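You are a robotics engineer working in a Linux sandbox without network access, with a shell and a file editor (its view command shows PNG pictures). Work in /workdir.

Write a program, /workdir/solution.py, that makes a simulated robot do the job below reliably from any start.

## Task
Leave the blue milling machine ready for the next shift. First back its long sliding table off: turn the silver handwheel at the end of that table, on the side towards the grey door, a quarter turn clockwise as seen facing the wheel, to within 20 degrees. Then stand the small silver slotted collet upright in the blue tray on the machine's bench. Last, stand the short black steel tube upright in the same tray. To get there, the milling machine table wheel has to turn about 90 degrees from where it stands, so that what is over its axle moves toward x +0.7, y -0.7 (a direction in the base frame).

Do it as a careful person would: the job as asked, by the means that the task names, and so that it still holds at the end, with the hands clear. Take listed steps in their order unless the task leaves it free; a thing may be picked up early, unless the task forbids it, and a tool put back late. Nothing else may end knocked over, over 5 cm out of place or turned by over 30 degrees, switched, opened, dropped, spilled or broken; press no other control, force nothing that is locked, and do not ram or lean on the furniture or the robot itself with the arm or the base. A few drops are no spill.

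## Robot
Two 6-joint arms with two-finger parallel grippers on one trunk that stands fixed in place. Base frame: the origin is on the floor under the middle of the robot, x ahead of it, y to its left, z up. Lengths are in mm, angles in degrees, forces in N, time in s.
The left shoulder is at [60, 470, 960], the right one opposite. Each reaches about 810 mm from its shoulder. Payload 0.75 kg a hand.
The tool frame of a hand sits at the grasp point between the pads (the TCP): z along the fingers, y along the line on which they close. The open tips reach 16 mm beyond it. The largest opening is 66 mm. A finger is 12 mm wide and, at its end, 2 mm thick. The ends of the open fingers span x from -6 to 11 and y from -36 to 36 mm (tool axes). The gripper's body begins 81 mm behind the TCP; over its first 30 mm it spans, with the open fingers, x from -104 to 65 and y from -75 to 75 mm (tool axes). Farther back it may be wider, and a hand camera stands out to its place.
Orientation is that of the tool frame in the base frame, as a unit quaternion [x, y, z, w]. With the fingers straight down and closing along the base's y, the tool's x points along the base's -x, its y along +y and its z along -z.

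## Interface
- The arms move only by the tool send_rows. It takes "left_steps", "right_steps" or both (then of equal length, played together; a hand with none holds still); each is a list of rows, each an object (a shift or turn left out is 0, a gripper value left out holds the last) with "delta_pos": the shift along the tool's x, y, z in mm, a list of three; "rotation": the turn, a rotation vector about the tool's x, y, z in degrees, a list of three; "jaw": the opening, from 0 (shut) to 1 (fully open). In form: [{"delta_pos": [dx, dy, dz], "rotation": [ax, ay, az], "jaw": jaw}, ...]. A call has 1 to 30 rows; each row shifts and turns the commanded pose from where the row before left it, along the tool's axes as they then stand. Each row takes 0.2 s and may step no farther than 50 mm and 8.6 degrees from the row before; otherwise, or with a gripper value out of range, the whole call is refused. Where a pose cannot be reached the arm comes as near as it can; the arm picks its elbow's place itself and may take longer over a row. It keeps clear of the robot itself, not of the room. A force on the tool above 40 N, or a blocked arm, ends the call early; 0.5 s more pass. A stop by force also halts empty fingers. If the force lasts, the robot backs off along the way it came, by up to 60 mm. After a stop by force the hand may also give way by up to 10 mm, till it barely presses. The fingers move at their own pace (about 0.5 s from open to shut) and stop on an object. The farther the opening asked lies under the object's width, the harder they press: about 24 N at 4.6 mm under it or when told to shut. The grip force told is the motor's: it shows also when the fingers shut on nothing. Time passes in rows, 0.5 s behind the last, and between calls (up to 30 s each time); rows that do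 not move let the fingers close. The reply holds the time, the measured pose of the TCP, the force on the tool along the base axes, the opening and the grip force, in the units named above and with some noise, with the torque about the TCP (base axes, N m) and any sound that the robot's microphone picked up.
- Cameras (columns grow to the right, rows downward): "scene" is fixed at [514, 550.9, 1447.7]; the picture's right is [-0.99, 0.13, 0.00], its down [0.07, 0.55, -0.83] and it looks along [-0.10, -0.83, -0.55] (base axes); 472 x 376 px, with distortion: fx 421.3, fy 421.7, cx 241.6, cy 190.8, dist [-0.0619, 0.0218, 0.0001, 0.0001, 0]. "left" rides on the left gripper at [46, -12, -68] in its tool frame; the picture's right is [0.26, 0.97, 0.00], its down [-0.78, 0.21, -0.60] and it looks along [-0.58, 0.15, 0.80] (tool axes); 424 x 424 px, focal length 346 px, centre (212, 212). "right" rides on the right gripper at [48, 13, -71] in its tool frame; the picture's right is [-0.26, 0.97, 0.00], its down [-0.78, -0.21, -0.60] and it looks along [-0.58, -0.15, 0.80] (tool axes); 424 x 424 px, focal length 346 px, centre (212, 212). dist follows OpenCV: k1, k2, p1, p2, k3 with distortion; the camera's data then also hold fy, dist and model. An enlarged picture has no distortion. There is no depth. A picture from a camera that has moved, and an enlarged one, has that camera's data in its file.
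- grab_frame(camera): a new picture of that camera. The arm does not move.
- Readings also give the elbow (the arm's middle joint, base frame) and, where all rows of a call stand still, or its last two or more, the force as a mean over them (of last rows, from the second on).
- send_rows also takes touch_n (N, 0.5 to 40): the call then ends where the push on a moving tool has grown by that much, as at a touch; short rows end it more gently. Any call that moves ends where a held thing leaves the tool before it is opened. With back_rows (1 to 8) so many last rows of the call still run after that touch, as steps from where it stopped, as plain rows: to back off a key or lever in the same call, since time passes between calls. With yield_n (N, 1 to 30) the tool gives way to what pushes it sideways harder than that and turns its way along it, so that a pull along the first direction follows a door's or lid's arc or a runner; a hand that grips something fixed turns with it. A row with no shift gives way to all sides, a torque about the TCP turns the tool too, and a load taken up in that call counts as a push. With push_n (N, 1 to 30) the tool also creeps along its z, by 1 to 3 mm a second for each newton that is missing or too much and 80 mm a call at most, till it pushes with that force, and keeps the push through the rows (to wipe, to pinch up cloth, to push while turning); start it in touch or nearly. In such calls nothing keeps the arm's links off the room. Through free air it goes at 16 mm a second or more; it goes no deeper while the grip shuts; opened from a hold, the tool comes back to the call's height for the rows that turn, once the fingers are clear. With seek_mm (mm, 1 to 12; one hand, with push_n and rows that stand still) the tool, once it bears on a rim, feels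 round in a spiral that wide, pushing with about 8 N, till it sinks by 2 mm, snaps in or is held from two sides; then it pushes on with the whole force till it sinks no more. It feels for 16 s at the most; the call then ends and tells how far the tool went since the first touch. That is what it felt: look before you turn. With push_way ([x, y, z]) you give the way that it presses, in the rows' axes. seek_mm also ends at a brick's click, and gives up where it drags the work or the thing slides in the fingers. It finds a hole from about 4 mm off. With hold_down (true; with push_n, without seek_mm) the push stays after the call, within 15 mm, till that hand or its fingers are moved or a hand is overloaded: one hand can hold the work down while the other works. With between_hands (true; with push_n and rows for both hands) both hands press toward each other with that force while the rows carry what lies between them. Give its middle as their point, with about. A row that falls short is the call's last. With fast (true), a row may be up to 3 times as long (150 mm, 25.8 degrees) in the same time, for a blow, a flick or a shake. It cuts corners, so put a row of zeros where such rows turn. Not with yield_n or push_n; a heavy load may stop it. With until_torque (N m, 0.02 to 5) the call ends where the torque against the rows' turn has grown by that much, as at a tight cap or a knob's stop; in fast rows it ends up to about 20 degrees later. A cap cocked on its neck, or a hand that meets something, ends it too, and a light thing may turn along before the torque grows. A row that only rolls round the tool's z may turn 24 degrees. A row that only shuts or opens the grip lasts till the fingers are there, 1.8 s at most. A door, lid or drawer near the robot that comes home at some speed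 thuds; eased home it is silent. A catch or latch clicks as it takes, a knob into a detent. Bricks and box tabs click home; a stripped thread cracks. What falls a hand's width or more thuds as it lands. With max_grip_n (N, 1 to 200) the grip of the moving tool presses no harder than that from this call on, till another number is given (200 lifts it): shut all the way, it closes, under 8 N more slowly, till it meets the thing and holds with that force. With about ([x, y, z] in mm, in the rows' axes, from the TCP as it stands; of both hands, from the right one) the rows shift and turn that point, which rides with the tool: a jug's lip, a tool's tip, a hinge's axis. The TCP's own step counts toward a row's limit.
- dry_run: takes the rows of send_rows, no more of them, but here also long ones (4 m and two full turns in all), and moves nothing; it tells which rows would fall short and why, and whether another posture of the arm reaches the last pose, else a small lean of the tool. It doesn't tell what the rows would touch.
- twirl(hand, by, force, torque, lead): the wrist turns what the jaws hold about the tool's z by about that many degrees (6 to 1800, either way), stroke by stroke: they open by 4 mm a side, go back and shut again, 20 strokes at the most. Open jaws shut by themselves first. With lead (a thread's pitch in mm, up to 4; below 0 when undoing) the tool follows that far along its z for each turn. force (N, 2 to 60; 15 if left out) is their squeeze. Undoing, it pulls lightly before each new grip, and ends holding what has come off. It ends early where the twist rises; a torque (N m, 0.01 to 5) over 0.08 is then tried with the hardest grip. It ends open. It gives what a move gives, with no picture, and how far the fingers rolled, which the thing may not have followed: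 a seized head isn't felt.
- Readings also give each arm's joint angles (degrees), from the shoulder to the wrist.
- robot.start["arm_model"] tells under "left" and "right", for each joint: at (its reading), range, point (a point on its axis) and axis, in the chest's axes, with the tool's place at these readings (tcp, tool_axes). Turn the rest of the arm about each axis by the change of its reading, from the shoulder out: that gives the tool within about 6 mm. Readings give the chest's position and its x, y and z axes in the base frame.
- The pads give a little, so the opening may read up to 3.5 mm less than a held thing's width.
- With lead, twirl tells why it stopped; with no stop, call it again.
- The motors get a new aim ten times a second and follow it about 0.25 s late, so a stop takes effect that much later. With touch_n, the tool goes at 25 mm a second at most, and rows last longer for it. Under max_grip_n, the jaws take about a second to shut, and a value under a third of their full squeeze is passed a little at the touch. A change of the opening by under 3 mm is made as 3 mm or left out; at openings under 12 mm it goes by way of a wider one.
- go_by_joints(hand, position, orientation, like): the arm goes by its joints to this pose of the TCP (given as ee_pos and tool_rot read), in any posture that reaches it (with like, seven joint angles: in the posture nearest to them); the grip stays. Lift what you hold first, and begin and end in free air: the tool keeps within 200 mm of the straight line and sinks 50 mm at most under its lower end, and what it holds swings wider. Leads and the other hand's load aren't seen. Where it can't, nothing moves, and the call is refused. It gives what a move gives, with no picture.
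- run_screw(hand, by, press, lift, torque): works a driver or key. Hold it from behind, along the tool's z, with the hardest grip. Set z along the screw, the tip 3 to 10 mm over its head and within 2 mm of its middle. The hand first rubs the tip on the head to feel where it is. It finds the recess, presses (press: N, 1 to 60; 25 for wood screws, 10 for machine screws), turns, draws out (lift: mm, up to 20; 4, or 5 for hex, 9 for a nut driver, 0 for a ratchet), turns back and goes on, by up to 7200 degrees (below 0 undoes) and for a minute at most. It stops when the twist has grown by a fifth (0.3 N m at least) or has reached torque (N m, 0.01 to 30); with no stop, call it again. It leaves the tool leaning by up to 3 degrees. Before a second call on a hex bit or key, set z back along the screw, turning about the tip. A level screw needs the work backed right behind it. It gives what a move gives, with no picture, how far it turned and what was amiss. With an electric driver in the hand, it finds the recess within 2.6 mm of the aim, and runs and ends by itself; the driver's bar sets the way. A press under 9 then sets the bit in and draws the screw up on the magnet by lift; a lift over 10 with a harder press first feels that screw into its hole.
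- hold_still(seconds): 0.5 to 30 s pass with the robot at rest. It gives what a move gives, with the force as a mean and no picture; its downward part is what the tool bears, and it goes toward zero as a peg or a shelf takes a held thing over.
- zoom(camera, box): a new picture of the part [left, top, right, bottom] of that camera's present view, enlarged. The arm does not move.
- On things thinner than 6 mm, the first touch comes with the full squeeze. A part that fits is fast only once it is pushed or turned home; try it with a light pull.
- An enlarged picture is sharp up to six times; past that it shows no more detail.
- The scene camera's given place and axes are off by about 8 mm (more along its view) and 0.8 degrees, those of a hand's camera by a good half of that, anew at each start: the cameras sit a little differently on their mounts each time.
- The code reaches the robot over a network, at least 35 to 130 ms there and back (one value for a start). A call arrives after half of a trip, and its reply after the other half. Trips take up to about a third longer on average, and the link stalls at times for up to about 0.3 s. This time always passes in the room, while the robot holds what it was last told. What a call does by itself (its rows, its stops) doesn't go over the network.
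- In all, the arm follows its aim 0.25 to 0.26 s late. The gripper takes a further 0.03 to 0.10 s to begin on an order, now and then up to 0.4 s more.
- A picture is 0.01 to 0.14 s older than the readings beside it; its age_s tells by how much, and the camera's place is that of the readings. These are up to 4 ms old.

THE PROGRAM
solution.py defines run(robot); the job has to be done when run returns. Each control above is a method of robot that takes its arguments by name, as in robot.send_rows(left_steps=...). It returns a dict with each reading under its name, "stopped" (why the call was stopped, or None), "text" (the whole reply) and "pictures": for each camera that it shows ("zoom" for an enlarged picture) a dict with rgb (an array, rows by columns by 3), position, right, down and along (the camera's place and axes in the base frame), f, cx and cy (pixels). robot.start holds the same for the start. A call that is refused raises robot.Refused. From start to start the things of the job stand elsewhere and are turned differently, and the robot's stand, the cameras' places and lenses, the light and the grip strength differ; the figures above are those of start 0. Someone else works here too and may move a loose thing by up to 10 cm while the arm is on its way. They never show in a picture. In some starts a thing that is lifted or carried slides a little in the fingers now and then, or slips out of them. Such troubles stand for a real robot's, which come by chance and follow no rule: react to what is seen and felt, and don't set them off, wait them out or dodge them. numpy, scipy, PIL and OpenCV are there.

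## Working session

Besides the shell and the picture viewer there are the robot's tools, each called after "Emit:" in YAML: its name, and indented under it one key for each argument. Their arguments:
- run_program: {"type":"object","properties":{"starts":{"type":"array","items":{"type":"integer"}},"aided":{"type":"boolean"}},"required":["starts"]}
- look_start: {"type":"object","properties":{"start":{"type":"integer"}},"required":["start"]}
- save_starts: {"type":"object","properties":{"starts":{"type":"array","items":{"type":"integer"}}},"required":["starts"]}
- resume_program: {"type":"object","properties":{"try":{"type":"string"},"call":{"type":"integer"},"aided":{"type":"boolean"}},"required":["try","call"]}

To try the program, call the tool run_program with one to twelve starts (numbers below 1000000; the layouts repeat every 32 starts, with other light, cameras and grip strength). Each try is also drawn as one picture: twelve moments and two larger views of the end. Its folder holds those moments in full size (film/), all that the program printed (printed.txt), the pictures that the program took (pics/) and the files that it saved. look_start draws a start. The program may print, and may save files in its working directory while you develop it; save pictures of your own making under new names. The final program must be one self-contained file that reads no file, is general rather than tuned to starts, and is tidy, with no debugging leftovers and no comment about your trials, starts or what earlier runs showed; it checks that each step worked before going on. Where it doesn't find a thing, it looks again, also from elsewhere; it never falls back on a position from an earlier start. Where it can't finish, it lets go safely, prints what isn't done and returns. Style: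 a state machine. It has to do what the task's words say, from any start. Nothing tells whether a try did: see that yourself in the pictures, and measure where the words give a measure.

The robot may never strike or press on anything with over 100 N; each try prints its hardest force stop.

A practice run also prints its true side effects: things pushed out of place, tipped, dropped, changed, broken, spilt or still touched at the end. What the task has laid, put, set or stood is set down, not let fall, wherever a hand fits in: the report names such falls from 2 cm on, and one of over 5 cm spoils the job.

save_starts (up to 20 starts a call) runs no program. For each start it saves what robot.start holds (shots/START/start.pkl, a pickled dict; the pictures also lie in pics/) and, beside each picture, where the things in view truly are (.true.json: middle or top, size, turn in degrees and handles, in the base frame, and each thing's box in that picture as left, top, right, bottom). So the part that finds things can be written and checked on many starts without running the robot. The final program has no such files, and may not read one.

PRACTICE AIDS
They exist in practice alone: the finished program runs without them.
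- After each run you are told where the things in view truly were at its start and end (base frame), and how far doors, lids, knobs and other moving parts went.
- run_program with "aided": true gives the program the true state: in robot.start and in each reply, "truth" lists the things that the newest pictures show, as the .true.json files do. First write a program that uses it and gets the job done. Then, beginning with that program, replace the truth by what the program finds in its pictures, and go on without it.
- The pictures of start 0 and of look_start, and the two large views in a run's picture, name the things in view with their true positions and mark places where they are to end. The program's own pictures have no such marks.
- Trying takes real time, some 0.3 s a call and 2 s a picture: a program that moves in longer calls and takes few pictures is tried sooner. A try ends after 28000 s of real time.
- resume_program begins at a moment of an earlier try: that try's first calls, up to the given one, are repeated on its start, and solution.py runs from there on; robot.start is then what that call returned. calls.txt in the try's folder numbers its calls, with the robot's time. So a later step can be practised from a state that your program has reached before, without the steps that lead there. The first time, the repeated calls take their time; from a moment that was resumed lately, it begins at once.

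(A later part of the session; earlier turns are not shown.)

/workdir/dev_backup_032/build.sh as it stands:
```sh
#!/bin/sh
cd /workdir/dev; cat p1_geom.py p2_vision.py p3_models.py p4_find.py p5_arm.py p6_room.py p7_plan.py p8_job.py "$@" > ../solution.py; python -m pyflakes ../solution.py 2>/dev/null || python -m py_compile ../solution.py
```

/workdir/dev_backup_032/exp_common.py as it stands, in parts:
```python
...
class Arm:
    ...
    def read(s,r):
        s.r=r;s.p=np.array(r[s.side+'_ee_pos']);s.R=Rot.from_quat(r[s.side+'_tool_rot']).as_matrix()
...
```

```bash
cd /workdir/dev; ./build.sh; python - <<'EOF'
import re,ast
src=open('/workdir/solution.py').read()
t=ast.parse(src)
names=set()
for n in ast.walk(t):
    if isinstance(n,(ast.FunctionDef,ast.ClassDef)): names.add(n.name)
    if isinstance(n,ast.Name) and isinstance(n.ctx,ast.Store): names.add(n.id)
    if isinstance(n,ast.Attribute) and isinstance(n.ctx,ast.Store): names.add(n.attr)
    if isinstance(n,ast.arg): names.add(n.arg)
for n in sorted(names):
    if len(re.findall(r'\b'+n+r'\b',src))<2: print('once:',n)
for i,l in enumerate(src.split('\n')):
    if len(l)>120: print('long',i+1,len(l))
print(len(src.split('\n')))
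EOF
cat p7_plan.py; ./build.sh log.py
```

```text
once: approach
once: carry
once: check
once: grasp
once: grip_crank
once: park
once: plan
once: put_aside
once: put_down
once: read_wheel
once: recover
once: release
once: report
once: set_down
once: survey
once: turn_crank
once: withdraw
1799


# ---------------------------------------------------------------- choosing grips, places and viewpoints

CRANK_HOLD = 63.0                       # where along the crank it is gripped
CRANK_CREEP = 0.12                      # mm that it rolls toward the fingertips for each degree that it turns
LEANS = sorted([*range(10, 71, 5), -30, -40, -50, -60, 80, 90, 110, 135], key=lambda lean: abs(lean - 22))
ASKEW = (0, 35, -35, 70, -70)           # by how much a thing that is laid down may point past the arm
TRAY_SPOTS = np.array(list(itertools.product(np.linspace(-54, 54, 13), np.linspace(-27, 27, 7), [TRAY_FLOOR])))

Choice = namedtuple("Choice", "cost tool")
Plan = namedtuple("Plan", "cost arm grip pick place")


def approach_opening(thing, frame):
    return 2 * thing.radius + (13 if on_its_side(frame) else 22)


def release_opening(thing):
    return 2 * thing.radius + 14


def all_round(frames, tool):
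    """The tool, given in a thing's frame, carried round the thing as it is in each of the frames."""
    turns = poses(np.zeros((48, 3)), turn(np.outer(np.arange(48) * 7.5, UP)))
    return (np.reshape(frames, (-1, 1, 4, 4)) @ turns @ tool).reshape(-1, 4, 4)


def between_pads(thing, grip):
    """Whether the fingers can be holding a thing that has this frame in the tool's frame."""
    *across, along = place(inverse(grip), PAD)
    return abs(grip[1, 3]) < 5 and abs(grip[1, 2]) < 0.3 and np.hypot(*across) < 18 and abs(along) < thing.height


def aligned(tool, grip, frame):
    """The pose nearest to the tool's in which the gripped thing's middle and axis are those of the frame."""
    axis = (tool @ grip)[:3, 2]
    wanted = frame[:3, 2] * np.sign(axis @ frame[:3, 2])
    axes = turn(unit(np.cross(axis, wanted)) * angle_between(axis, wanted)) @ tool[:3, :3]
    return pose(frame[:3, 3] - axes @ grip[:3, 3], axes)


def grips(thing):
    """Ways to hold the thing, each with how much it is disliked."""
    for end, shallow, lean in itertools.product(thing.ends, (0, 1), LEANS):
        height = (thing.hold + 3 * shallow) * (1 if abs(lean) < 80 else 0.5 if abs(lean) <= 90 else -0.3)
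        tool = pose(axes=turn([end, 0, 0])) @ backed(tool_at(UP * height, aim(0, lean)), 4 * shallow)
        yield inverse(tool), min(((abs(lean) - 22) / 30) ** 2, 4) + 2.5 * shallow


def choose_pick(room, arm, thing, grip, limit=np.inf):
    tools = all_round(room.things[thing], inverse(grip))
    stages = [Stage(arm.joints(stage), approach_opening(thing, room.things[thing]))
              for stage in (tools, backed(tools, 20), backed(tools, 40), backed(tools, 70))]
    stages += [Stage(arm.joints(raised(tools, height)), 2 * thing.radius) for height in (20, 45)]
    blind = room.hidden(room.things[thing][:3, 3], carried(backed(tools, 30), [arm.mount[:3, 3]])[:, 0], [thing])
    cost, k = room.cheapest(arm, stages, 2.0 * blind + 8.0 * room.failures(tools), limit, leave_out=[thing])
    return Choice(cost, tools[k])


def choose_place(room, arm, load, targets, dislikes, limit=np.inf):
    """The best tool pose in which the load rests in one of the target frames."""
    thing, tools = load.thing, all_round(targets, inverse(load.grip))
    bias = np.repeat(dislikes, len(tools) // len(targets)) + 8.0 * room.failures(tools)
    open_ = bias + arm.strain(arm.joints(tools)) < limit
    if not open_.any():
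        return Choice(np.inf, None)
    tools = tools[open_]
    stages = [Stage(arm.joints(tools), release_opening(thing), load)]
    stages += [Stage(arm.joints(backed(tools, back)), release_opening(thing)) for back in (20, 40, 70)]
    stages += [Stage(arm.joints(raised(tools, height)), 2 * thing.radius, load) for height in (25, 55)]
    cost, k = room.cheapest(arm, stages, bias[open_], limit, leave_out=[thing])
    return Choice(cost, tools[k])


def tray_targets(room, thing):
    """Frames of the thing standing in the tray, and how much each is disliked.

    The middle is left for the other thing, and the end that was up is to be up again.
    """
    frames = [standing(thing, foot, end) for end in thing.ends for foot in place(room.tray, TRAY_SPOTS)]
    dislikes = [40 * bool(end) + ((abs(x) - 32) / 28) ** 2 for end in thing.ends for x in TRAY_SPOTS[:, 0]]
    return np.array(frames), np.array(dislikes)


def bench_targets(room, thing):
    """Frames on the bench from which the thing can be taken anew: standing, or else lying with its top to an arm."""
    frames, dislikes = [], []
    for spot in bench_spots(35):
        foot = place(room.mill, spot)
        if room.off_bench(foot) < -55 and not room.in_tray(foot):
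            arm = min(room.arms, key=lambda arm: np.linalg.norm(foot - arm.shoulder))
            cramped = 4 * np.exp(-room.distance(foot + UP * 30, [thing]) / 60)
            frames += [standing(thing, foot)] + [lying(thing, foot, arm.azimuth(foot) + 180 + off) for off in ASKEW]
            dislikes += [cramped] + [cramped + 20 + (off / 25) ** 2 for off in ASKEW]
    return np.array(frames), np.array(dislikes)


def all_targets(room, thing, detour):
    """The targets in the tray and, disliked by `detour` more, those on the bench."""
    in_tray, on_bench = tray_targets(room, thing), bench_targets(room, thing)
    return np.vstack([in_tray[0], on_bench[0]]), np.r_[in_tray[1], on_bench[1] + detour]


def plan_move(room, thing, targets, dislikes):
    """The best way to pick the thing up and rest it in one of the target frames, or None."""
    best = Plan(np.inf, None, None, None, None)
    for (grip, dislike), arm in itertools.product(grips(thing), room.arms):
        pick = choose_pick(room, arm, thing, grip, best.cost - dislike)
        cost = dislike + pick.cost
        if cost < best.cost:
            put = choose_place(room, arm, Load(thing, grip), targets, dislikes, best.cost - cost)
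            if cost + put.cost < best.cost:
                best = Plan(cost + put.cost, arm, grip, pick.tool, put.tool)
    return best if best.arm else None


def choose_vantage(room, arm, point, distance, side, load=None, leave_out=()):
    """A tool pose from which the hand's camera sees the point, as nearly as may be from the given side."""
    sidelong, pitch, farther, row = np.array(list(itertools.product(
        range(-60, 61, 10), range(-30, 81, 10), (1.0, 1.3, 1.7), (-0.3,) if load else (-0.2, 0.2)))).T
    axes = link_axes(arm.azimuth(point) + sidelong, pitch - 90)
    rays = (axes @ unit(arm.mount[:3, 2] + row[:, None] * arm.mount[:3, 1])[..., None])[..., 0]
    eyes = point - rays * distance * farther[:, None]
    tools = poses(eyes - axes @ arm.mount[:3, 3], axes)
    bias = 8 * (1 + rays @ unit(side)) + 4 * (farther - 1) + 3 * row + 8 * room.hidden(point, eyes, leave_out)
    if load:
        bias += 0.2 * np.maximum(room.off_bench(tools[:, :3, 3]) + 40, 0)
    cost, k = room.cheapest(arm, [Stage(arm.joints(tools), FULL_OPENING, load)], bias, travelling=True)
    return Choice(cost, tools[k])


def crank_point(room, angle):
    return place(room.mill @ wheel_frame(angle), (CRANK_ARM, 0, CRANK_HOLD))


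def crank_paths(room, arm, joints, angles):
    """For postures that hold the crank at the first angle, those that hold it at each of the angles.

    Elbow and forearm keep still: a nearly straight elbow that folds makes the arm feel a force that is not there.
    """
    moving, axle = [0, 1, 4, 5], room.mill[:3, 1]

    def held(postures, creep):
        tools = arm.forward(postures)[0] @ arm.error
        return np.c_[carried(tools, [PAD + UP * creep])[:, 0], 100 * tools[:, :3, 1] @ axle]

    start, paths = held(joints, 0), [joints]
    for angle in angles[1:]:
        joints, creep = joints.copy(), CRANK_CREEP * abs(angle - angles[0])
        wanted = start + np.r_[crank_point(room, angle) - crank_point(room, angles[0]), 0]
        for _ in range(4):
            now = held(joints, creep)
            slopes = np.stack([held(joints + 0.1 * np.eye(6)[k], creep) - now for k in moving], axis=2) / 0.1
            joints[:, moving] += np.clip(np.linalg.pinv(slopes) @ (wanted - now)[..., None], -12, 12)[..., 0]
        joints[np.linalg.norm(held(joints, creep) - wanted, axis=1) > 1, 2] = 0
        paths.append(joints)
    return np.array(paths)


def plan_stroke(room, arms, end):
    """The arm and the tool pose at the crank that best take it on to the angle."""
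    point, axle, options = crank_point(room, room.crank), room.mill[:3, 1], []
    for arm in arms:
        tools = []
        for sidelong, pitch, flip in itertools.product(range(-45, 46, 5), range(30, 116, 5), (1, -1)):
            along = aim(arm.azimuth(point) + sidelong, pitch)[:, 2]
            across = unit(np.cross(axle, along)) * flip
            tools.append(tool_at(point, np.c_[np.cross(across, along), across, along]))
        tools = np.array(tools)
        tools = tools[np.isfinite(arm.strain(arm.joints(tools)))]
        if len(tools):
            paths = crank_paths(room, arm, arm.joints(tools), np.linspace(room.crank, end, 4))
            ends = arm.forward(paths[-1])[0] @ arm.error
            stages = [*paths, arm.joints(backed(tools, 60)), arm.joints(backed(ends, 60))]
            bias = 2 * (tools[:, :3, 2] @ axle) ** 2 + 3 * (tools[:, :3, 0] @ axle > 0) + (paths[0, :, 3] / 80) ** 2
            cost, k = room.cheapest(arm, [Stage(joints, FULL_OPENING) for joints in stages], bias,
                                    leave_out=["crank"], travelling=True)
            options.append((cost, arm, tools[k]))
    cost, arm, hold = min(options, key=lambda option: option[0], default=(np.inf, None, None))
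    if not np.isfinite(cost):
        raise Setback("no arm can hold the crank through its turn")
    return arm, hold
```

Emit:
run_program:
  starts: [215,216,217,218,219,220,221,222,223,224,225,226]

```text
start 215: the program ran to its end; ended at 203 s after 119 calls; force stops 0; side effects: none; picture: runs/034_start215/film.png
truly, at the start (base frame, mm): milling machine table wheel middle [807.0, -152.0, 1046.0], turned to -0.0 degrees (shut -7200.0, open 7200.0); collet middle [359.0, -168.0, 867.0], turned 27.0 degrees; out tray top [601.0, -104.0, 855.0], turned 116.0 degrees; steel spacer middle [369.0, -30.0, 880.0], turned -124.0 degrees; dispatch tray middle [601.0, -104.0, 871.0], turned 116.0 degrees
truly, at the end (base frame, mm): milling machine table wheel middle [806.0, -153.0, 1053.0], turned to 91.5 degrees (shut -7200.0, open 7200.0); collet middle [615.0, -122.0, 872.0], turned -29.0 degrees; out tray top [601.0, -104.0, 855.0], turned 116.0 degrees; steel spacer middle [577.0, -81.0, 885.0], turned -159.0 degrees
truly, parts that move: milling machine table wheel turns from -7200 (shut) to 7200 (open) degrees: -0 at the start, -0 to 91.5 on the way, 91.5 at the end; milling machine table slides from -60 (shut) to 60 (open) mm: -0 at the start, -0 to 0.8 on the way, 0.8 at the end; mill drawer unit chucks drawer slides from 0 (shut) to 257 (open) mm: 0 at the start, 0 to 0 on the way, 0 at the end; mill drawer unit parallels drawer slides from 0 (shut) to 257 (open) mm: 0 at the start, 0 to 0 on the way, 0 at the end; milling machine saddle slides from -20 (shut) to 40 (open) mm: -0 at the start, -0 to -0 on the way, -0 at the end
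Done: the wheel is turned by 91 degrees, and the collet and the tube stand in the tray.
end: setbacks 0 cpu 37 {'tube': array([577., -86., 884.]), 'collet': array([ 617., -123.,  872.])}

start 216: the program ran to its end; ended at 294 s after 155 calls; force stops 0; side effects: none; picture: runs/034_start216/film.png
truly, at the start (base frame, mm): milling machine table wheel middle [807.0, -152.0, 1046.0], turned to -0.0 degrees (shut -7200.0, open 7200.0); collet middle [315.0, -100.0, 867.0], turned 85.0 degrees; out tray top [597.0, -105.0, 855.0], turned -99.0 degrees; steel spacer middle [364.0, -54.0, 880.0], turned -37.0 degrees; dispatch tray middle [597.0, -105.0, 871.0], turned -99.0 degrees
truly, at the end (base frame, mm): milling machine table wheel middle [806.0, -152.0, 1053.0], turned to 91.3 degrees (shut -7200.0, open 7200.0); collet middle [613.0, -76.0, 872.0], turned -108.0 degrees; out tray top [596.0, -105.0, 855.0], turned -99.0 degrees; steel spacer middle [597.0, -125.0, 885.0], turned -37.0 degrees
truly, parts that move: milling machine table wheel turns from -7200 (shut) to 7200 (open) degrees: -0 at the start, -0.1 to 91.3 on the way, 91.3 at the end; milling machine cross wheel turns from -2400 (shut) to 4800 (open) degrees: -0 at the start, -0 to -0 on the way, -0 at the end; milling machine table slides from -60 (shut) to 60 (open) mm: -0 at the start, -0 to 0.8 on the way, 0.8 at the end; milling machine vice jaw slides from -1 (shut) to 46 (open) mm: 0 at the start, 0 to 0 on the way, 0 at the end; mill drawer unit chucks drawer slides from 0 (shut) to 257 (open) mm: 0 at the start, 0 to 0 on the way, 0 at the end; mill drawer unit parallels drawer slides from 0 (shut) to 257 (open) mm: 0 at the start, 0 to 0 on the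 way, 0 at the end; milling machine saddle slides from -20 (shut) to 40 (open) mm: -0 at the start, -0 to -0 on the way, -0 at the end
  stop: 132.3 stopped in row 17 (right hand): the held thing left the tool; the comm [ 39.  41.  49. -16.  55.  24.]
CARRY: the collet has left the fingers
Done: the wheel is turned by 93 degrees, and the collet and the tube stand in the tray.
end: setbacks 1 cpu 68 {'tube': array([ 594., -130.,  885.]), 'collet': array([611., -77., 872.])}

start 217: the program ran to its end; ended at 198 s after 111 calls; force stops 0; side effects: none; picture: runs/034_start217/film.png
truly, at the start (base frame, mm): milling machine table wheel middle [757.0, -152.0, 1046.0], turned to -0.0 degrees (shut -7200.0, open 7200.0); collet middle [273.0, -78.0, 867.0], turned 150.0 degrees; out tray top [578.0, -145.0, 855.0], turned 175.0 degrees; steel spacer middle [319.0, -30.0, 880.0], turned 0.0 degrees; dispatch tray middle [578.0, -145.0, 871.0], turned 175.0 degrees
truly, at the end (base frame, mm): milling machine table wheel middle [756.0, -152.0, 1052.0], turned to 89.2 degrees (shut -7200.0, open 7200.0); collet middle [546.0, -138.0, 872.0], turned 121.0 degrees; out tray top [579.0, -144.0, 855.0], turned 175.0 degrees; steel spacer middle [608.0, -142.0, 885.0], turned -42.0 degrees
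truly, parts that move: milling machine table wheel turns from -7200 (shut) to 7200 (open) degrees: -0 at the start, -0.4 to 89.3 on the way, 89.2 at the end; milling machine table slides from -60 (shut) to 60 (open) mm: -0 at the start, -0 to 0.7 on the way, 0.7 at the end; mill drawer unit chucks drawer slides from 0 (shut) to 257 (open) mm: 0 at the start, 0 to 0 on the way, 0 at the end; mill drawer unit parallels drawer slides from 0 (shut) to 257 (open) mm: 0 at the start, 0 to 0 on the way, 0 at the end; milling machine saddle slides from -20 (shut) to 40 (open) mm: -0 at the start, -0 to -0 on the way, -0 at the end
READ_WHEEL: the crank is not where it was
Done: the wheel is turned by 89 degrees, and the collet and the tube stand in the tray.
end: setbacks 1 cpu 41 {'tube': array([ 604., -147.,  884.]), 'collet': array([ 535., -142.,  872.])}

start 218: the program ran to its end; ended at 230 s after 125 calls; force stops 0; side effects: none; picture: runs/034_start218/film.png
truly, at the start (base frame, mm): milling machine table wheel middle [757.0, -202.0, 1046.0], turned to -0.0 degrees (shut -7200.0, open 7200.0); collet middle [376.0, -154.0, 867.0], turned -23.0 degrees; out tray top [552.0, -164.0, 855.0], turned 45.0 degrees; steel spacer middle [317.0, -105.0, 880.0], turned 162.0 degrees; dispatch tray middle [552.0, -164.0, 871.0], turned 45.0 degrees
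truly, at the end (base frame, mm): milling machine table wheel middle [756.0, -203.0, 1053.0], turned to 89.9 degrees (shut -7200.0, open 7200.0); collet middle [534.0, -187.0, 872.0], turned -50.0 degrees; out tray top [553.0, -163.0, 855.0], turned 45.0 degrees; steel spacer middle [573.0, -141.0, 885.0], turned 175.0 degrees; chip brush middle [307.0, 500.0, 854.0], turned -86.0 degrees; dispatch tray middle [553.0, -163.0, 871.0], turned 45.0 degrees
truly, parts that move: milling machine table wheel turns from -7200 (shut) to 7200 (open) degrees: -0 at the start, -0.7 to 90 on the way, 89.9 at the end; mill drawer unit chucks drawer slides from 0 (shut) to 257 (open) mm: 0 at the start, 0 to 0 on the way, 0 at the end; milling machine cross wheel turns from -2400 (shut) to 4800 (open) degrees: -0 at the start, -0 to -0 on the way, -0 at the end; milling machine table slides from -60 (shut) to 60 (open) mm: -0 at the start, -0 to 0.7 on the way, 0.7 at the end; milling machine vice jaw slides from -1 (shut) to 46 (open) mm: 0 at the start, 0 to 0 on the way, 0 at the end; mill drawer unit parallels drawer slides from 0 (shut) to 257 (open) mm: 0 at the start, 0 to 0 on the way, 0 at the end; milling machine saddle slides from -20 (shut) to 40 (open) mm: -0 at the start, -0 to -0 on the way, -0 at the end
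READ_WHEEL: the crank is not where it was
  stop: 164.7 stopped in row 7 (right hand): the held thing left the tool; the comma [ 64.  71.  98. -33.  44.  61.]
GRASP: the tube has left the fingers
Done: the wheel is turned by 93 degrees, and the collet and the tube stand in the tray.
end: setbacks 2 cpu 48 {'tube': array([ 581., -143.,  884.]), 'collet': array([ 539., -188.,  872.])}

start 219: the program ran to its end; ended at 245 s after 139 calls; force stops 0; side effects: none; picture: runs/034_start219/film.png
truly, at the start (base frame, mm): milling machine table wheel middle [747.0, -325.0, 1046.0], turned to -0.0 degrees (shut -7200.0, open 7200.0); collet middle [438.0, 55.0, 867.0], turned -125.0 degrees; out tray top [628.0, -148.0, 855.0], turned 18.0 degrees; steel spacer middle [549.0, -63.0, 880.0], turned -75.0 degrees; dispatch tray middle [628.0, -148.0, 871.0], turned 18.0 degrees
truly, at the end (base frame, mm): milling machine table wheel middle [745.0, -325.0, 1053.0], turned to 91.6 degrees (shut -7200.0, open 7200.0); collet middle [621.0, -152.0, 872.0], turned -164.0 degrees; out tray top [628.0, -148.0, 855.0], turned 18.0 degrees; steel spacer middle [667.0, -135.0, 885.0], turned -33.0 degrees
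truly, parts that move: milling machine table wheel turns from -7200 (shut) to 7200 (open) degrees: -0 at the start, -1.1 to 98.9 on the way, 91.6 at the end; milling machine table slides from -60 (shut) to 60 (open) mm: -0 at the start, -0 to 0.8 on the way, 0.8 at the end; milling machine vice jaw slides from -1 (shut) to 46 (open) mm: -0 at the start, -0 to -0 on the way, -0 at the end; milling machine cross wheel turns from -2400 (shut) to 4800 (open) degrees: -0 at the start, -0 to -0 on the way, -0 at the end; mill drawer unit chucks drawer slides from 0 (shut) to 257 (open) mm: 0 at the start, 0 to 0 on the way, 0 at the end; mill drawer unit parallels drawer slides from 0 (shut) to 257 (open) mm: 0 at the start, 0 to 0 on the way, 0 at the end; milling machine saddle slides from -20 (shut) to 40 (open) mm: -0 at the start, -0 to -0 on the way, -0 at the end
GRASP: the collet is not where it was
Done: the wheel is turned by 93 degrees, and the collet and the tube stand in the tray.
end: setbacks 1 cpu 48 {'tube': array([ 665., -130.,  884.]), 'collet': array([ 613., -147.,  871.])}

start 220: the program ran to its end; ended at 318 s after 184 calls; force stops 0; side effects: none; picture: runs/034_start220/film.png
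truly, at the start (base frame, mm): milling machine table wheel middle [747.0, -325.0, 1046.0], turned to -0.0 degrees (shut -7200.0, open 7200.0); collet middle [410.0, -14.0, 867.0], turned -52.0 degrees; out tray top [665.0, -216.0, 855.0], turned -178.0 degrees; steel spacer middle [479.0, 98.0, 880.0], turned 52.0 degrees; dispatch tray middle [666.0, -215.0, 871.0], turned -178.0 degrees
truly, at the end (base frame, mm): milling machine table wheel middle [745.0, -325.0, 1053.0], turned to 94.0 degrees (shut -7200.0, open 7200.0); collet middle [635.0, -215.0, 873.0], turned -179.0 degrees; out tray top [666.0, -215.0, 855.0], turned -178.0 degrees; steel spacer middle [700.0, -212.0, 885.0], turned 6.0 degrees
truly, parts that move: milling machine table wheel turns from -7200 (shut) to 7200 (open) degrees: -0 at the start, -0 to 100.3 on the way, 94 at the end; milling machine table slides from -60 (shut) to 60 (open) mm: -0 at the start, -0 to 0.8 on the way, 0.8 at the end; milling machine vice jaw slides from -1 (shut) to 46 (open) mm: -0 at the start, -0 to -0 on the way, 0 at the end; milling machine cross wheel turns from -2400 (shut) to 4800 (open) degrees: -0 at the start, -0 to -0 on the way, -0 at the end; mill drawer unit chucks drawer slides from 0 (shut) to 257 (open) mm: 0 at the start, 0 to 0 on the way, 0 at the end; mill drawer unit parallels drawer slides from 0 (shut) to 257 (open) mm: 0 at the start, 0 to 0 on the way, 0 at the end; milling machine saddle slides from -20 (shut) to 40 (open) mm: -0 at the start, -0 to -0 on the way, -0 at the end
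  stop: 132.0 stopped in row 7 (right hand): the held thing left the tool; the comma [55. 50. 67. -6. 46. 19.]
GRASP: the collet has left the fingers
CHECK: the collet does not stand in the tray
SET_DOWN: the tube has slid in the fingers
Done: the wheel is turned by 93 degrees, and the collet and the tube stand in the tray.
end: setbacks 3 cpu 63 {'tube': array([ 699., -212.,  884.]), 'collet': array([ 644., -212.,  871.])}

start 221: the program ran to its end; ended at 199 s after 110 calls; force stops 0; side effects: none; picture: runs/034_start221/film.png
truly, at the start (base frame, mm): milling machine table wheel middle [676.0, -395.0, 1046.0], turned to -0.0 degrees (shut -7200.0, open 7200.0); collet middle [385.0, -21.0, 867.0], turned 77.0 degrees; out tray top [605.0, -226.0, 854.0], turned -65.0 degrees; steel spacer middle [514.0, -100.0, 880.0], turned -31.0 degrees; dispatch tray middle [605.0, -226.0, 870.0], turned -65.0 degrees
truly, at the end (base frame, mm): milling machine table wheel middle [675.0, -395.0, 1053.0], turned to 95.3 degrees (shut -7200.0, open 7200.0); collet middle [615.0, -242.0, 871.0], turned 22.0 degrees; out tray top [606.0, -226.0, 854.0], turned -65.0 degrees; steel spacer middle [586.0, -199.0, 884.0], turned -3.0 degrees
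truly, parts that move: milling machine table wheel turns from -7200 (shut) to 7200 (open) degrees: -0 at the start, -0.4 to 95.3 on the way, 95.3 at the end; milling machine table slides from -60 (shut) to 60 (open) mm: -0 at the start, -0 to 0.8 on the way, 0.8 at the end; mill drawer unit chucks drawer slides from 0 (shut) to 257 (open) mm: 0 at the start, 0 to 0 on the way, 0 at the end; mill drawer unit parallels drawer slides from 0 (shut) to 257 (open) mm: 0 at the start, 0 to 0 on the way, 0 at the end; milling machine saddle slides from -20 (shut) to 40 (open) mm: -0 at the start, -0 to -0 on the way, -0 at the end; milling machine cross wheel turns from -2400 (shut) to 4800 (open) degrees: -0 at the start, -0 to -0 on the way, -0 at the end
Done: the wheel is turned by 95 degrees, and the collet and the tube stand in the tray.
end: setbacks 0 cpu 38 {'tube': array([ 581., -200.,  884.]), 'collet': array([ 613., -244.,  871.])}

start 222: the program ran to its end; ended at 277 s after 152 calls; force stops 0; side effects: none; picture: runs/034_start222/film.png
truly, at the start (base frame, mm): milling machine table wheel middle [807.0, -152.0, 1046.0], turned to -0.0 degrees (shut -7200.0, open 7200.0); collet middle [343.0, -153.0, 867.0], turned 41.0 degrees; out tray top [659.0, -58.0, 854.0], turned -14.0 degrees; steel spacer middle [332.0, 19.0, 880.0], turned 1.0 degrees; dispatch tray middle [659.0, -58.0, 870.0], turned -14.0 degrees
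truly, at the end (base frame, mm): milling machine table wheel middle [807.0, -153.0, 1053.0], turned to 94.1 degrees (shut -7200.0, open 7200.0); collet middle [657.0, -53.0, 871.0], turned 121.0 degrees; out tray top [658.0, -60.0, 854.0], turned -14.0 degrees; steel spacer middle [702.0, -60.0, 884.0], turned 49.0 degrees
truly, parts that move: milling machine table wheel turns from -7200 (shut) to 7200 (open) degrees: -0 at the start, -0 to 98.2 on the way, 94.1 at the end; milling machine table slides from -60 (shut) to 60 (open) mm: -0 at the start, -0 to 0.8 on the way, 0.8 at the end; milling machine vice jaw slides from -1 (shut) to 46 (open) mm: -0 at the start, -0 to -0 on the way, -0 at the end; mill drawer unit chucks drawer slides from 0 (shut) to 257 (open) mm: 0 at the start, 0 to 0 on the way, 0 at the end; mill drawer unit parallels drawer slides from 0 (shut) to 257 (open) mm: 0 at the start, 0 to 0 on the way, 0 at the end; milling machine saddle slides from -20 (shut) to 40 (open) mm: -0 at the start, -0 to -0 on the way, -0 at the end; milling machine spindle turns from 0 (shut) to 360 (open) degrees: 0 at the start, 0 to 0 on the way, 0 at the end; milling machine vice screw turns from -90 (shut) to 4140 (open) degrees: -0 at the start, -0 to -0 on the way, -0 at the end
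TURN_CRANK: the wheel did not follow the hand
GRASP: the collet is not where it was
Done: the wheel is turned by 97 degrees, and the collet and the tube stand in the tray.
end: setbacks 2 cpu 52 {'tube': array([701., -52., 884.]), 'collet': array([649., -39., 872.])}

start 223: the program ran to its end; ended at 224 s after 125 calls; force stops 0; side effects: none; picture: runs/034_start223/film.png
truly, at the start (base frame, mm): milling machine table wheel middle [757.0, -202.0, 1046.0], turned to -0.0 degrees (shut -7200.0, open 7200.0); collet middle [291.0, -72.0, 867.0], turned -140.0 degrees; out tray top [488.0, -175.0, 855.0], turned -11.0 degrees; steel spacer middle [274.0, -185.0, 880.0], turned 16.0 degrees; dispatch tray middle [488.0, -175.0, 871.0], turned -11.0 degrees
truly, at the end (base frame, mm): milling machine table wheel middle [756.0, -202.0, 1053.0], turned to 91.9 degrees (shut -7200.0, open 7200.0); collet middle [466.0, -168.0, 872.0], turned -134.0 degrees; out tray top [489.0, -174.0, 855.0], turned -11.0 degrees; steel spacer middle [531.0, -176.0, 885.0], turned -37.0 degrees; dispatch tray middle [489.0, -174.0, 871.0], turned -11.0 degrees; aluminium block middle [480.0, 440.0, 870.0], turned -10.0 degrees
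truly, parts that move: milling machine table wheel turns from -7200 (shut) to 7200 (open) degrees: -0 at the start, -1.4 to 92.2 on the way, 91.9 at the end; mill drawer unit chucks drawer slides from 0 (shut) to 257 (open) mm: 0 at the start, 0 to 0 on the way, 0 at the end; milling machine cross wheel turns from -2400 (shut) to 4800 (open) degrees: -0 at the start, -0 to -0 on the way, -0 at the end; milling machine table slides from -60 (shut) to 60 (open) mm: -0 at the start, -0 to 0.8 on the way, 0.8 at the end; milling machine vice jaw slides from -1 (shut) to 46 (open) mm: 0 at the start, 0 to 0 on the way, 0 at the end; mill drawer unit parallels drawer slides from 0 (shut) to 257 (open) mm: 0 at the start, 0 to 0 on the way, 0 at the end
READ_WHEEL: the crank is not where it was
  stop: 162.5 stopped in row 7 (right hand): the held thing left the tool; the comma [ 46.  86. 113.  17.  46. -41.]
GRASP: the tube has left the fingers
Done: the wheel is turned by 90 degrees, and the collet and the tube stand in the tray.
end: setbacks 2 cpu 45 {'tube': array([ 527., -181.,  884.]), 'collet': array([ 465., -168.,  872.])}

start 224: the program ran to its end; ended at 1362 s after 649 calls; force stops 3, the hardest at 40 N; side effects: bush tipped; bush on the floor; bush was dropped, not set down; picture: runs/034_start224/film.png
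truly, at the start (base frame, mm): milling machine table wheel middle [747.0, -325.0, 1046.0], turned to -0.0 degrees (shut -7200.0, open 7200.0); collet middle [502.0, 85.0, 867.0], turned 105.0 degrees; out tray top [573.0, -155.0, 855.0], turned 132.0 degrees; steel spacer middle [468.0, -37.0, 880.0], turned 111.0 degrees; dispatch tray middle [573.0, -155.0, 871.0], turned 132.0 degrees
truly, at the end (base frame, mm): milling machine table wheel middle [746.0, -325.0, 1053.0], turned to 96.9 degrees (shut -7200.0, open 7200.0); collet middle [601.0, -184.0, 872.0], turned 99.0 degrees; out tray top [577.0, -168.0, 855.0], turned 131.0 degrees; steel spacer middle [433.0, -156.0, 14.0], turned -72.0 degrees; dispatch tray middle [578.0, -168.0, 871.0], turned 131.0 degrees
truly, parts that move: milling machine table wheel turns from -7200 (shut) to 7200 (open) degrees: -0 at the start, -0.1 to 100.8 on the way, 96.9 at the end; milling machine table slides from -60 (shut) to 60 (open) mm: -0 at the start, -0 to 0.8 on the way, 0.8 at the end; milling machine vice jaw slides from -1 (shut) to 46 (open) mm: -0 at the start, -0 to -0 on the way, -0 at the end; mill drawer unit chucks drawer slides from 0 (shut) to 257 (open) mm: 0 at the start, 0 to 0 on the way, 0 at the end; mill drawer unit parallels drawer slides from 0 (shut) to 257 (open) mm: 0 at the start, 0 to 0 on the way, 0 at the end; milling machine saddle slides from -20 (shut) to 40 (open) mm: -0 at the start, -0 to -0 on the way, -0 at the end; milling machine cross wheel turns from -2400 (shut) to 4800 (open) degrees: -0 at the start, -0 to -0 on the way, -0 at the end; milling machine spindle turns from 0 (shut) to 360 (open) degrees: 0 at the start, 0 to 0 on the way, 0 at the end
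  stop: 137.9 stopped in row 3 (right hand): the force on the tool passed its limit  [49. 22. 19.  2. 57.  9.]
  stop: 139.0 stopped in row 3 (right hand): the force on the tool passed its limit  [48. 22. 22.  3. 56.  7.]
  stop: 140.1 stopped in row 3 (right hand): the force on the tool passed its limit  [49. 23. 25.  2. 55.  7.]
SET_DOWN: the tray is not where it was
  stop: 199.1 stopped in row 5 (right hand): the held thing left the tool; the comma [40. 49. 54. -1. 58. 17.]
CARRY: the tube has left the fingers
APPROACH: the tube is not where it was
SURVEY: the tube is not to be found
SURVEY: the tube is not to be found
SURVEY: the tube is not to be found
SURVEY: the tube is not to be found
SURVEY: the tube is not to be found
SURVEY: the tube is not to be found
SURVEY: the tube is not to be found
SURVEY: the tube is not to be found
SURVEY: the tube is not to be found
APPROACH: the tube is not where it was
SURVEY: the tube is not to be found
Not done: stand the tube in the tray; see that both stand.
end: setbacks 14 cpu 440 {'tube': array([ 691., -278.,  865.]), 'collet': array([ 601., -190.,  872.])}

start 225: the program ran to its end; ended at 210 s after 114 calls; force stops 7, the hardest at 40 N; side effects: none; picture: runs/034_start225/film.png
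truly, at the start (base frame, mm): milling machine table wheel middle [807.0, -152.0, 1046.0], turned to -0.0 degrees (shut -7200.0, open 7200.0); collet middle [348.0, -96.0, 867.0], turned 42.0 degrees; out tray top [470.0, -131.0, 855.0], turned 8.0 degrees; steel spacer middle [410.0, -36.0, 880.0], turned -40.0 degrees; dispatch tray middle [470.0, -131.0, 871.0], turned 8.0 degrees
truly, at the end (base frame, mm): milling machine table wheel middle [806.0, -152.0, 1052.0], turned to 89.0 degrees (shut -7200.0, open 7200.0); collet middle [445.0, -127.0, 872.0], turned 100.0 degrees; out tray top [471.0, -130.0, 855.0], turned 8.0 degrees; steel spacer middle [509.0, -122.0, 885.0], turned -77.0 degrees; dispatch tray middle [471.0, -130.0, 871.0], turned 8.0 degrees
truly, parts that move: milling machine table wheel turns from -7200 (shut) to 7200 (open) degrees: -0 at the start, -0.1 to 89 on the way, 89 at the end; milling machine cross wheel turns from -2400 (shut) to 4800 (open) degrees: -0 at the start, -0 to -0 on the way, -0 at the end; milling machine table slides from -60 (shut) to 60 (open) mm: -0 at the start, -0 to 0.7 on the way, 0.7 at the end; milling machine vice jaw slides from -1 (shut) to 46 (open) mm: -0 at the start, -0 to -0 on the way, -0 at the end; mill drawer unit chucks drawer slides from 0 (shut) to 257 (open) mm: 0 at the start, 0 to 0 on the way, 0 at the end; mill drawer unit parallels drawer slides from 0 (shut) to 257 (open) mm: 0 at the start, 0 to 0 on the way, 0 at the end
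  stop: 43.5 stopped in row 4 (right hand): the force on the tool passed its limit  [ 24.  27.  24. -33.  31. -49.]
  stop: 44.8 stopped in row 4 (right hand): the force on the tool passed its limit  [ 24.  27.  24. -34.  31. -47.]
  stop: 46.2 stopped in row 4 (right hand): the force on the tool passed its limit  [ 24.  27.  25. -36.  31. -45.]
  stop: 48.0 stopped in row 5 (right hand): the force on the tool passed its limit  [ 25.  27.  24. -37.  32. -44.]
  stop: 49.7 stopped in row 5 (right hand): the force on the tool passed its limit  [ 25.  27.  24. -39.  32. -42.]
  stop: 51.2 stopped in row 5 (right hand): the force on the tool passed its limit  [ 25.  27.  24. -40.  32. -41.]
  stop: 54.6 stopped in row 4 (right hand): the force on the tool passed its limit  [ 25.  27.  24. -43.  32. -39.]
Done: the wheel is turned by 87 degrees, and the collet and the tube stand in the tray.
end: setbacks 0 cpu 40 {'tube': array([ 500., -119.,  884.]), 'collet': array([ 437., -128.,  872.])}

start 226: the program ran to its end; ended at 221 s after 111 calls; force stops 2, the hardest at 40 N; side effects: none; picture: runs/034_start226/film.png
truly, at the start (base frame, mm): milling machine table wheel middle [807.0, -152.0, 1046.0], turned to -0.0 degrees (shut -7200.0, open 7200.0); collet middle [381.0, -126.0, 867.0], turned 51.0 degrees; out tray top [674.0, -76.0, 854.0], turned 32.0 degrees; steel spacer middle [447.0, -103.0, 880.0], turned -137.0 degrees; dispatch tray middle [674.0, -76.0, 870.0], turned 32.0 degrees
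truly, at the end (base frame, mm): milling machine table wheel middle [806.0, -152.0, 1052.0], turned to 85.6 degrees (shut -7200.0, open 7200.0); collet middle [654.0, -98.0, 871.0], turned 95.0 degrees; out tray top [674.0, -76.0, 854.0], turned 32.0 degrees; steel spacer middle [681.0, -62.0, 884.0], turned 163.0 degrees
truly, parts that move: milling machine table wheel turns from -7200 (shut) to 7200 (open) degrees: -0 at the start, -0.1 to 85.7 on the way, 85.6 at the end; milling machine table slides from -60 (shut) to 60 (open) mm: -0 at the start, -0 to 0.7 on the way, 0.7 at the end; mill drawer unit chucks drawer slides from 0 (shut) to 257 (open) mm: 0 at the start, 0 to 0 on the way, 0 at the end; mill drawer unit parallels drawer slides from 0 (shut) to 257 (open) mm: 0 at the start, 0 to 0 on the way, 0 at the end; milling machine saddle slides from -20 (shut) to 40 (open) mm: -0 at the start, -0 to -0 on the way, -0 at the end; milling machine cross wheel turns from -2400 (shut) to 4800 (open) degrees: -0.1 at the start, -0.1 to -0.1 on the way, -0.1 at the end
  stop: 43.2 stopped in row 4 (right hand): the force on the tool passed its limit  [ 28.  25.  24. -60.  33. -32.]
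  stop: 44.6 stopped in row 4 (right hand): the force on the tool passed its limit  [ 28.  25.  24. -62.  33. -31.]
Done: the wheel is turned by 87 degrees, and the collet and the tube stand in the tray.
end: setbacks 0 cpu 39 {'tube': array([675., -57., 884.]), 'collet': array([640., -88., 871.])}
```

```bash
cd /workdir/runs/034_start224; awk '/^      t/{t=$2} t>178 && t<235' log.txt | cut -c1-250 | head -70
```

```text
      t 184.4 r 19 at [415.4 -68.7 982.7] q [48. 49. 49.  2. 79. 16.] lead [ 0.2 -0.6 -0.7 -0.2  0.   0.4] F [-14. -18.  -6.] 65.4 0.2  
    #40 track tube_edges 0.89/1.00 at [463.6 -41.8 880. ] moved [-3.6  1.7  0. ] [ 0.   0.  -0.3] hand [ 0.7 -0.3  1.7] [-1.4  1.3 -0.1]
GRASP cpu 42 err [ 1.5 -7.4  6.6] [ 4.8  2.  -4.6]
      t 186.8 r 6 at [441.9 -57.8 959.3] q [48. 55. 68. -1. 50. 15.] lead [-0.1  1.7  0.   0.   0.3  0.1] F [12. 14. -1.] 65.4 0.1  
      t 188.2 r 3 at [442.  -58.1 959.5] q [48. 55. 68. -1. 50. 15.] lead [-0.1  1.7 -0.  -0.   0.3  0.3] F [12. 14.  0.] 53.4 0.1  
    #41 track tube_edges 0.87/0.93 at [466.2 -43.4 880. ] moved [ 2.6 -1.6  0. ] [ 0.   0.  -0.6] hand [-2.1  1.3 -2. ] [0.1 0.3 0.3]
      t 190.5 r 6 at [456.1 -50.3 924.5] q [47. 50. 67. -1. 46. 15.] lead [-0.2 -0.5 -0.9  0.3  0.7 -0.2] F [-13. -14.  -0.] 53.4 0.1  
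    #42 track tube_edges 0.86/0.97 at [466.5 -43.3 880. ] moved [0.3 0.1 0. ] [0.  0.  3.2] hand [-1.1 -0.4  1. ] [-0.  -0.1 -0.3]
      t 192.5 r 5 at [467.1 -42.6 897.8] q [47. 45. 64. -0. 44. 14.] lead [-0.3 -0.4 -0.3  0.5 -0.2 -0.6] F [-16. -14.   0.] 53.4 0.1  
    #43 track tube_edges 0.76/1.00 at [466.6 -43.2 880. ] moved [0.  0.1 0. ] [0.  0.  1.8] hand [-0.2 -0.4  0.3] [ 0.3 -0.3 -0.2]
      t 194.4 r 3 at [467.7 -42.8 898.4] q [47. 45. 64. -0. 44. 14.] lead [-0.2 -0.3 -0.1  0.6 -0.1 -0.6] F [-10. -10.   1.] 27.2 32.9  
      t 196.4 r 7 at [465.8 -45.8 934.4] q [47. 47. 59.  0. 52. 14.] lead [-0.1  2.1 -1.1  0.1  0.7 -0.2] F [  0.  -2. -12.] 27.2 32.9  
CARRY cpu 43 err [ 4.1 -5.1  6.3] [ 4.7  1.7 -4.3]
    #44 track tube_edges 0.85/0.73 at [466.  -44.6 915.6] moved [ 1.2  1.1 -0.6] [ 0.5  0.1 -0.6] hand [ 0.  0. -0.] [0. 0. 0.]
      t 199.1 r 15 at [514.2 -97.4 974.7] q [40. 49. 54. -1. 58. 17.] lead [-6.4 -0.3  3.  -2.4 -3.5  3.9] F [-10.  -8.  -6.] 0.0 22.8  ['heard: thud, thud', 'stopped in row 5 (right hand): the held thing left the tool; the commanded pose is now the 
  SETBACK the tube has left the fingers
RECOVER cpu 43 err [ 4.1 -5.1  6.3] [ 4.7  1.7 -4.3]
      t 200.8 r 3 at [514.6 -97.5 974.9] q [40. 49. 54. -1. 58. 17.] lead [ 0.  -0.  -0.   0.   0.1  0.1] F [3. 2. 1.] 65.4 0.0  
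SURVEY cpu 43 err [ 4.1 -5.1  6.3] [ 4.7  1.7 -4.3]
      t 205.6 r 21 at [ 230.3 -338.3 1107.5] q [ 36. 107.  96.   4.  97.   3.] lead [-0.1 -0.4 -0.3  0.2  0.9 -0.2] F [8. 8. 8.] 65.4 0.1  
    #45 search tray_edges 0.64/1.00 (array([ 574., -175.,  850.]), array([ 0., -0.,  1.]))
    #46 search collet_edges 0.47/1.00 (array([ 601.6, -194.5,  867.2]), array([0., 0., 1.]))
    #47 search tube_edges 0.41/0.83 (array([ 599.2, -166.3,  879.9]), array([-0., -0.,  1.]))
    #48 search collet_edges 0.63/1.00 (array([ 601.9, -193.7,  867.5]), array([0., 0., 1.]))
    #49 search tube_edges 0.27/0.84 (array([ 598.6, -165.7,  880. ]), array([ 0., -0.,  1.]))
    #50 search tube_edges 0.29/1.00 (array([ 703.8, -288.6,  865.1]), array([-0.7,  0.7, -0. ]))
    #51 track tube_edges 0.28/1.00 at [ 705.1 -289.6  865.4] moved [ 1.3 -1.   0.3] [-0.8 -0.6  0.5] hand [0. 0. 0.] [0. 0. 0.]
    #52 track tube_edges 0.29/1.00 at [ 703.8 -288.7  865.1] moved [ 0.1 -0.   0. ] [-0.2 -0.1  0.1] hand [0. 0. 0.] [0. 0. 0.]
    #53 search tube_edges 0.32/0.84 (array([ 599. , -166.3,  879.8]), array([-0., -0.,  1.]))
    #54 search tube_edges 0.32/1.00 (array([476.9, -35.4, 864.9]), array([ 0.7,  0.7, -0. ]))
    #55 track tube_edges 0.32/1.00 at [476.9 -35.5 864.7] moved [ 0.1 -0.2 -0.2] [-0.2 -0.4  0.1] hand [0. 0. 0.] [0. 0. 0.]
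    #56 track tube_edges 0.31/1.00 at [476.9 -35.5 864.7] moved [ 0.  -0.2 -0.2] [-0.  -0.3  0.1] hand [0. 0. 0.] [0. 0. 0.]
    #57 search tube_edges 0.27/0.84 (array([ 599.1, -166.2,  879.9]), array([-0., -0.,  1.]))
    #58 search tube_edges 0.37/0.79 (array([ 725. , -232.6,  865.1]), array([ 0.8,  0.6, -0.1]))
    #59 track tube_edges 0.38/0.80 at [ 724.9 -232.7  865.1] moved [-0.1 -0.1  0. ] [-0.5  0.6 -1. ] hand [0. 0. 0.] [0. 0. 0.]
    #60 track tube_edges 0.39/0.79 at [ 724.9 -232.7  865.1] moved [-0.1 -0.1  0. ] [-0.6  0.7 -1. ] hand [0. 0. 0.] [0. 0. 0.]
    #61 search tube_edges 0.27/1.00 (array([374.3,  60.7, 879.9]), array([ 0., -0.,  1.]))
    #62 search tube_edges 0.34/1.00 (array([476.9, -35.3, 864.9]), array([0.7, 0.7, 0. ]))
    #63 track tube_edges 0.34/1.00 at [476.9 -35.4 864.8] moved [ 0.  -0.1 -0.1] [-0.1 -0.2  0.1] hand [0. 0. 0.] [0. 0. 0.]
    #64 track tube_edges 0.34/1.00 at [476.9 -35.4 864.8] moved [ 0.  -0.1 -0.1] [-0.  -0.2  0. ] hand [0. 0. 0.] [0. 0. 0.]
    #65 search tube_edges 0.34/0.60 (array([593.5,  46.8, 880. ]), array([0., 0., 1.]))
    #66 search tube_edges 0.34/1.00 (array([476.7, -35.1, 865.1]), array([ 0.7,  0.7, -0. ]))
    #67 track tube_edges 0.34/1.00 at [476.8 -35.2 865.1] moved [ 0. -0. -0.] [-0.  -0.1  0. ] hand [0. 0. 0.] [0. 0. 0.]
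    #68 track tube_edges 0.34/1.00 at [476.8 -35.2 865.1] moved [ 0. -0. -0.] [-0.  -0.1 -0.1] hand [0. 0. 0.] [0. 0. 0.]
    #69 search tube_edges 0.44/0.54 (array([536.2, 145.6, 880. ]), array([0., 0., 1.]))
    #70 search tube_edges 0.20/0.75 (array([703. , -85.9, 865.2]), array([-0.9,  0.5, -0. ]))
    #71 track tube_edges 0.20/0.75 at [703.1 -85.9 865.3] moved [0.1 0.1 0.1] [-0.1 -0.3  0.2] hand [0. 0. 0.] [0. 0. 0.]
    #72 track tube_edges 0.18/0.75 at [703.1 -85.7 865.3] moved [0.1 0.2 0.1] [-0.2 -0.5  0.1] hand [0. 0. 0.] [0. 0. 0.]
    #73 search tube_edges 0.28/0.83 (array([ 598.9, -165.8,  879.9]), array([-0., -0.,  1.]))
    #74 search tube_edges 0.32/1.00 (array([476.9, -35.5, 864.8]), array([0.7, 0.7, 0. ]))
    #75 track tube_edges 0.32/1.00 at [477.  -35.6 864.6] moved [ 0.  -0.2 -0.2] [-0.1 -0.3  0.1] hand [0. 0. 0.] [0. 0. 0.]
    #76 track tube_edges 0.32/1.00 at [476.9 -35.6 864.7] moved [-0.  -0.1 -0.2] [ 0.1 -0.1  0.1] hand [0. 0. 0.] [0. 0. 0.]
    #77 search tube_edges 0.34/0.60 (array([593.7,  46.5, 880. ]), array([0., 0., 1.]))
    #78 search tube_edges 0.27/0.95 (array([547.8,  66.2, 865.1]), array([-0.3,  1. , -0. ]))
    #79 track tube_edges 0.27/0.95 at [547.8  66.2 865. ] moved [ 0.  -0.  -0.1] [-0.3 -0.  -0. ] hand [0. 0. 0.] [0. 0. 0.]
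    #80 track tube_edges 0.27/0.95 at [547.9  66.1 865. ] moved [ 0.  -0.  -0.1] [-0.2  0.1 -0.1] hand [0. 0. 0.] [0. 0. 0.]
    #81 search tube_edges 0.14/0.66 (array([649.3,  -9.1, 880. ]), array([-0., -0.,  1.]))
    #82 search tube_edges 0.00/0.00 
    #83 search tube_edges 0.27/0.84 (array([ 598.6, -165.9,  879.9]), array([ 0., -0.,  1.]))
    #84 search tube_edges 0.36/0.87 (array([ 725.1, -232.9,  865. ]), array([ 0.8,  0.6, -0.1]))
    #85 track tube_edges 0.44/0.83 at [ 725.9 -232.   864.8] moved [ 0.8  0.9 -0.2] [-3.1  3.5 -4.1] hand [0. 0. 0.] [0. 0. 0.]
    #86 track tube_edges 0.44/0.83 at [ 725.9 -232.   864.8] moved [ 0.8  0.9 -0.2] [-3.1  3.5 -4.1] hand [0. 0. 0.] [0. 0. 0.]
    #87 search tube_edges 0.17/0.71 (array([ 738.4, -104.8,  880.1]), array([-0., -0.,  1.]))
    #88 search tube_edges 0.38/0.87 (array([ 702.6, -199.3,  865.1]), array([ 0.8,  0.6, -0.1]))
    #89 track tube_edges 0.47/0.87 at [ 703.3 -198.3  864.9] moved [ 0.7  1.  -0.2] [-3.8  4.2 -3.8] hand [0. 0. 0.] [0. 0. 0.]
    #90 track tube_edges 0.47/0.87 at [ 703.3 -198.3  864.9] moved [ 0.7  1.  -0.2] [-3.7  4.2 -3.8] hand [0. 0. 0.] [0. 0. 0.]
    #91 search tube_edges 0.16/0.68 (array([702.9, -63.1, 880.1]), array([-0., -0.,  1.]))
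    #92 search tube_edges 0.16/0.76 (array([702.8, -86.6, 865. ]), array([-0.8,  0.5, -0. ]))
    #93 track tube_edges 0.17/0.76 at [702.7 -86.6 865.1] moved [-0.1  0.   0.1] [-0.1 -0.2 -0.3] hand [0. 0. 0.] [0. 0. 0.]
    #94 track tube_edges 0.17/0.75 at [703.2 -85.9 865. ] moved [ 0.4  0.7 -0. ] [0.2 0.  0.9] hand [0. 0. 0.] [0. 0. 0.]
```

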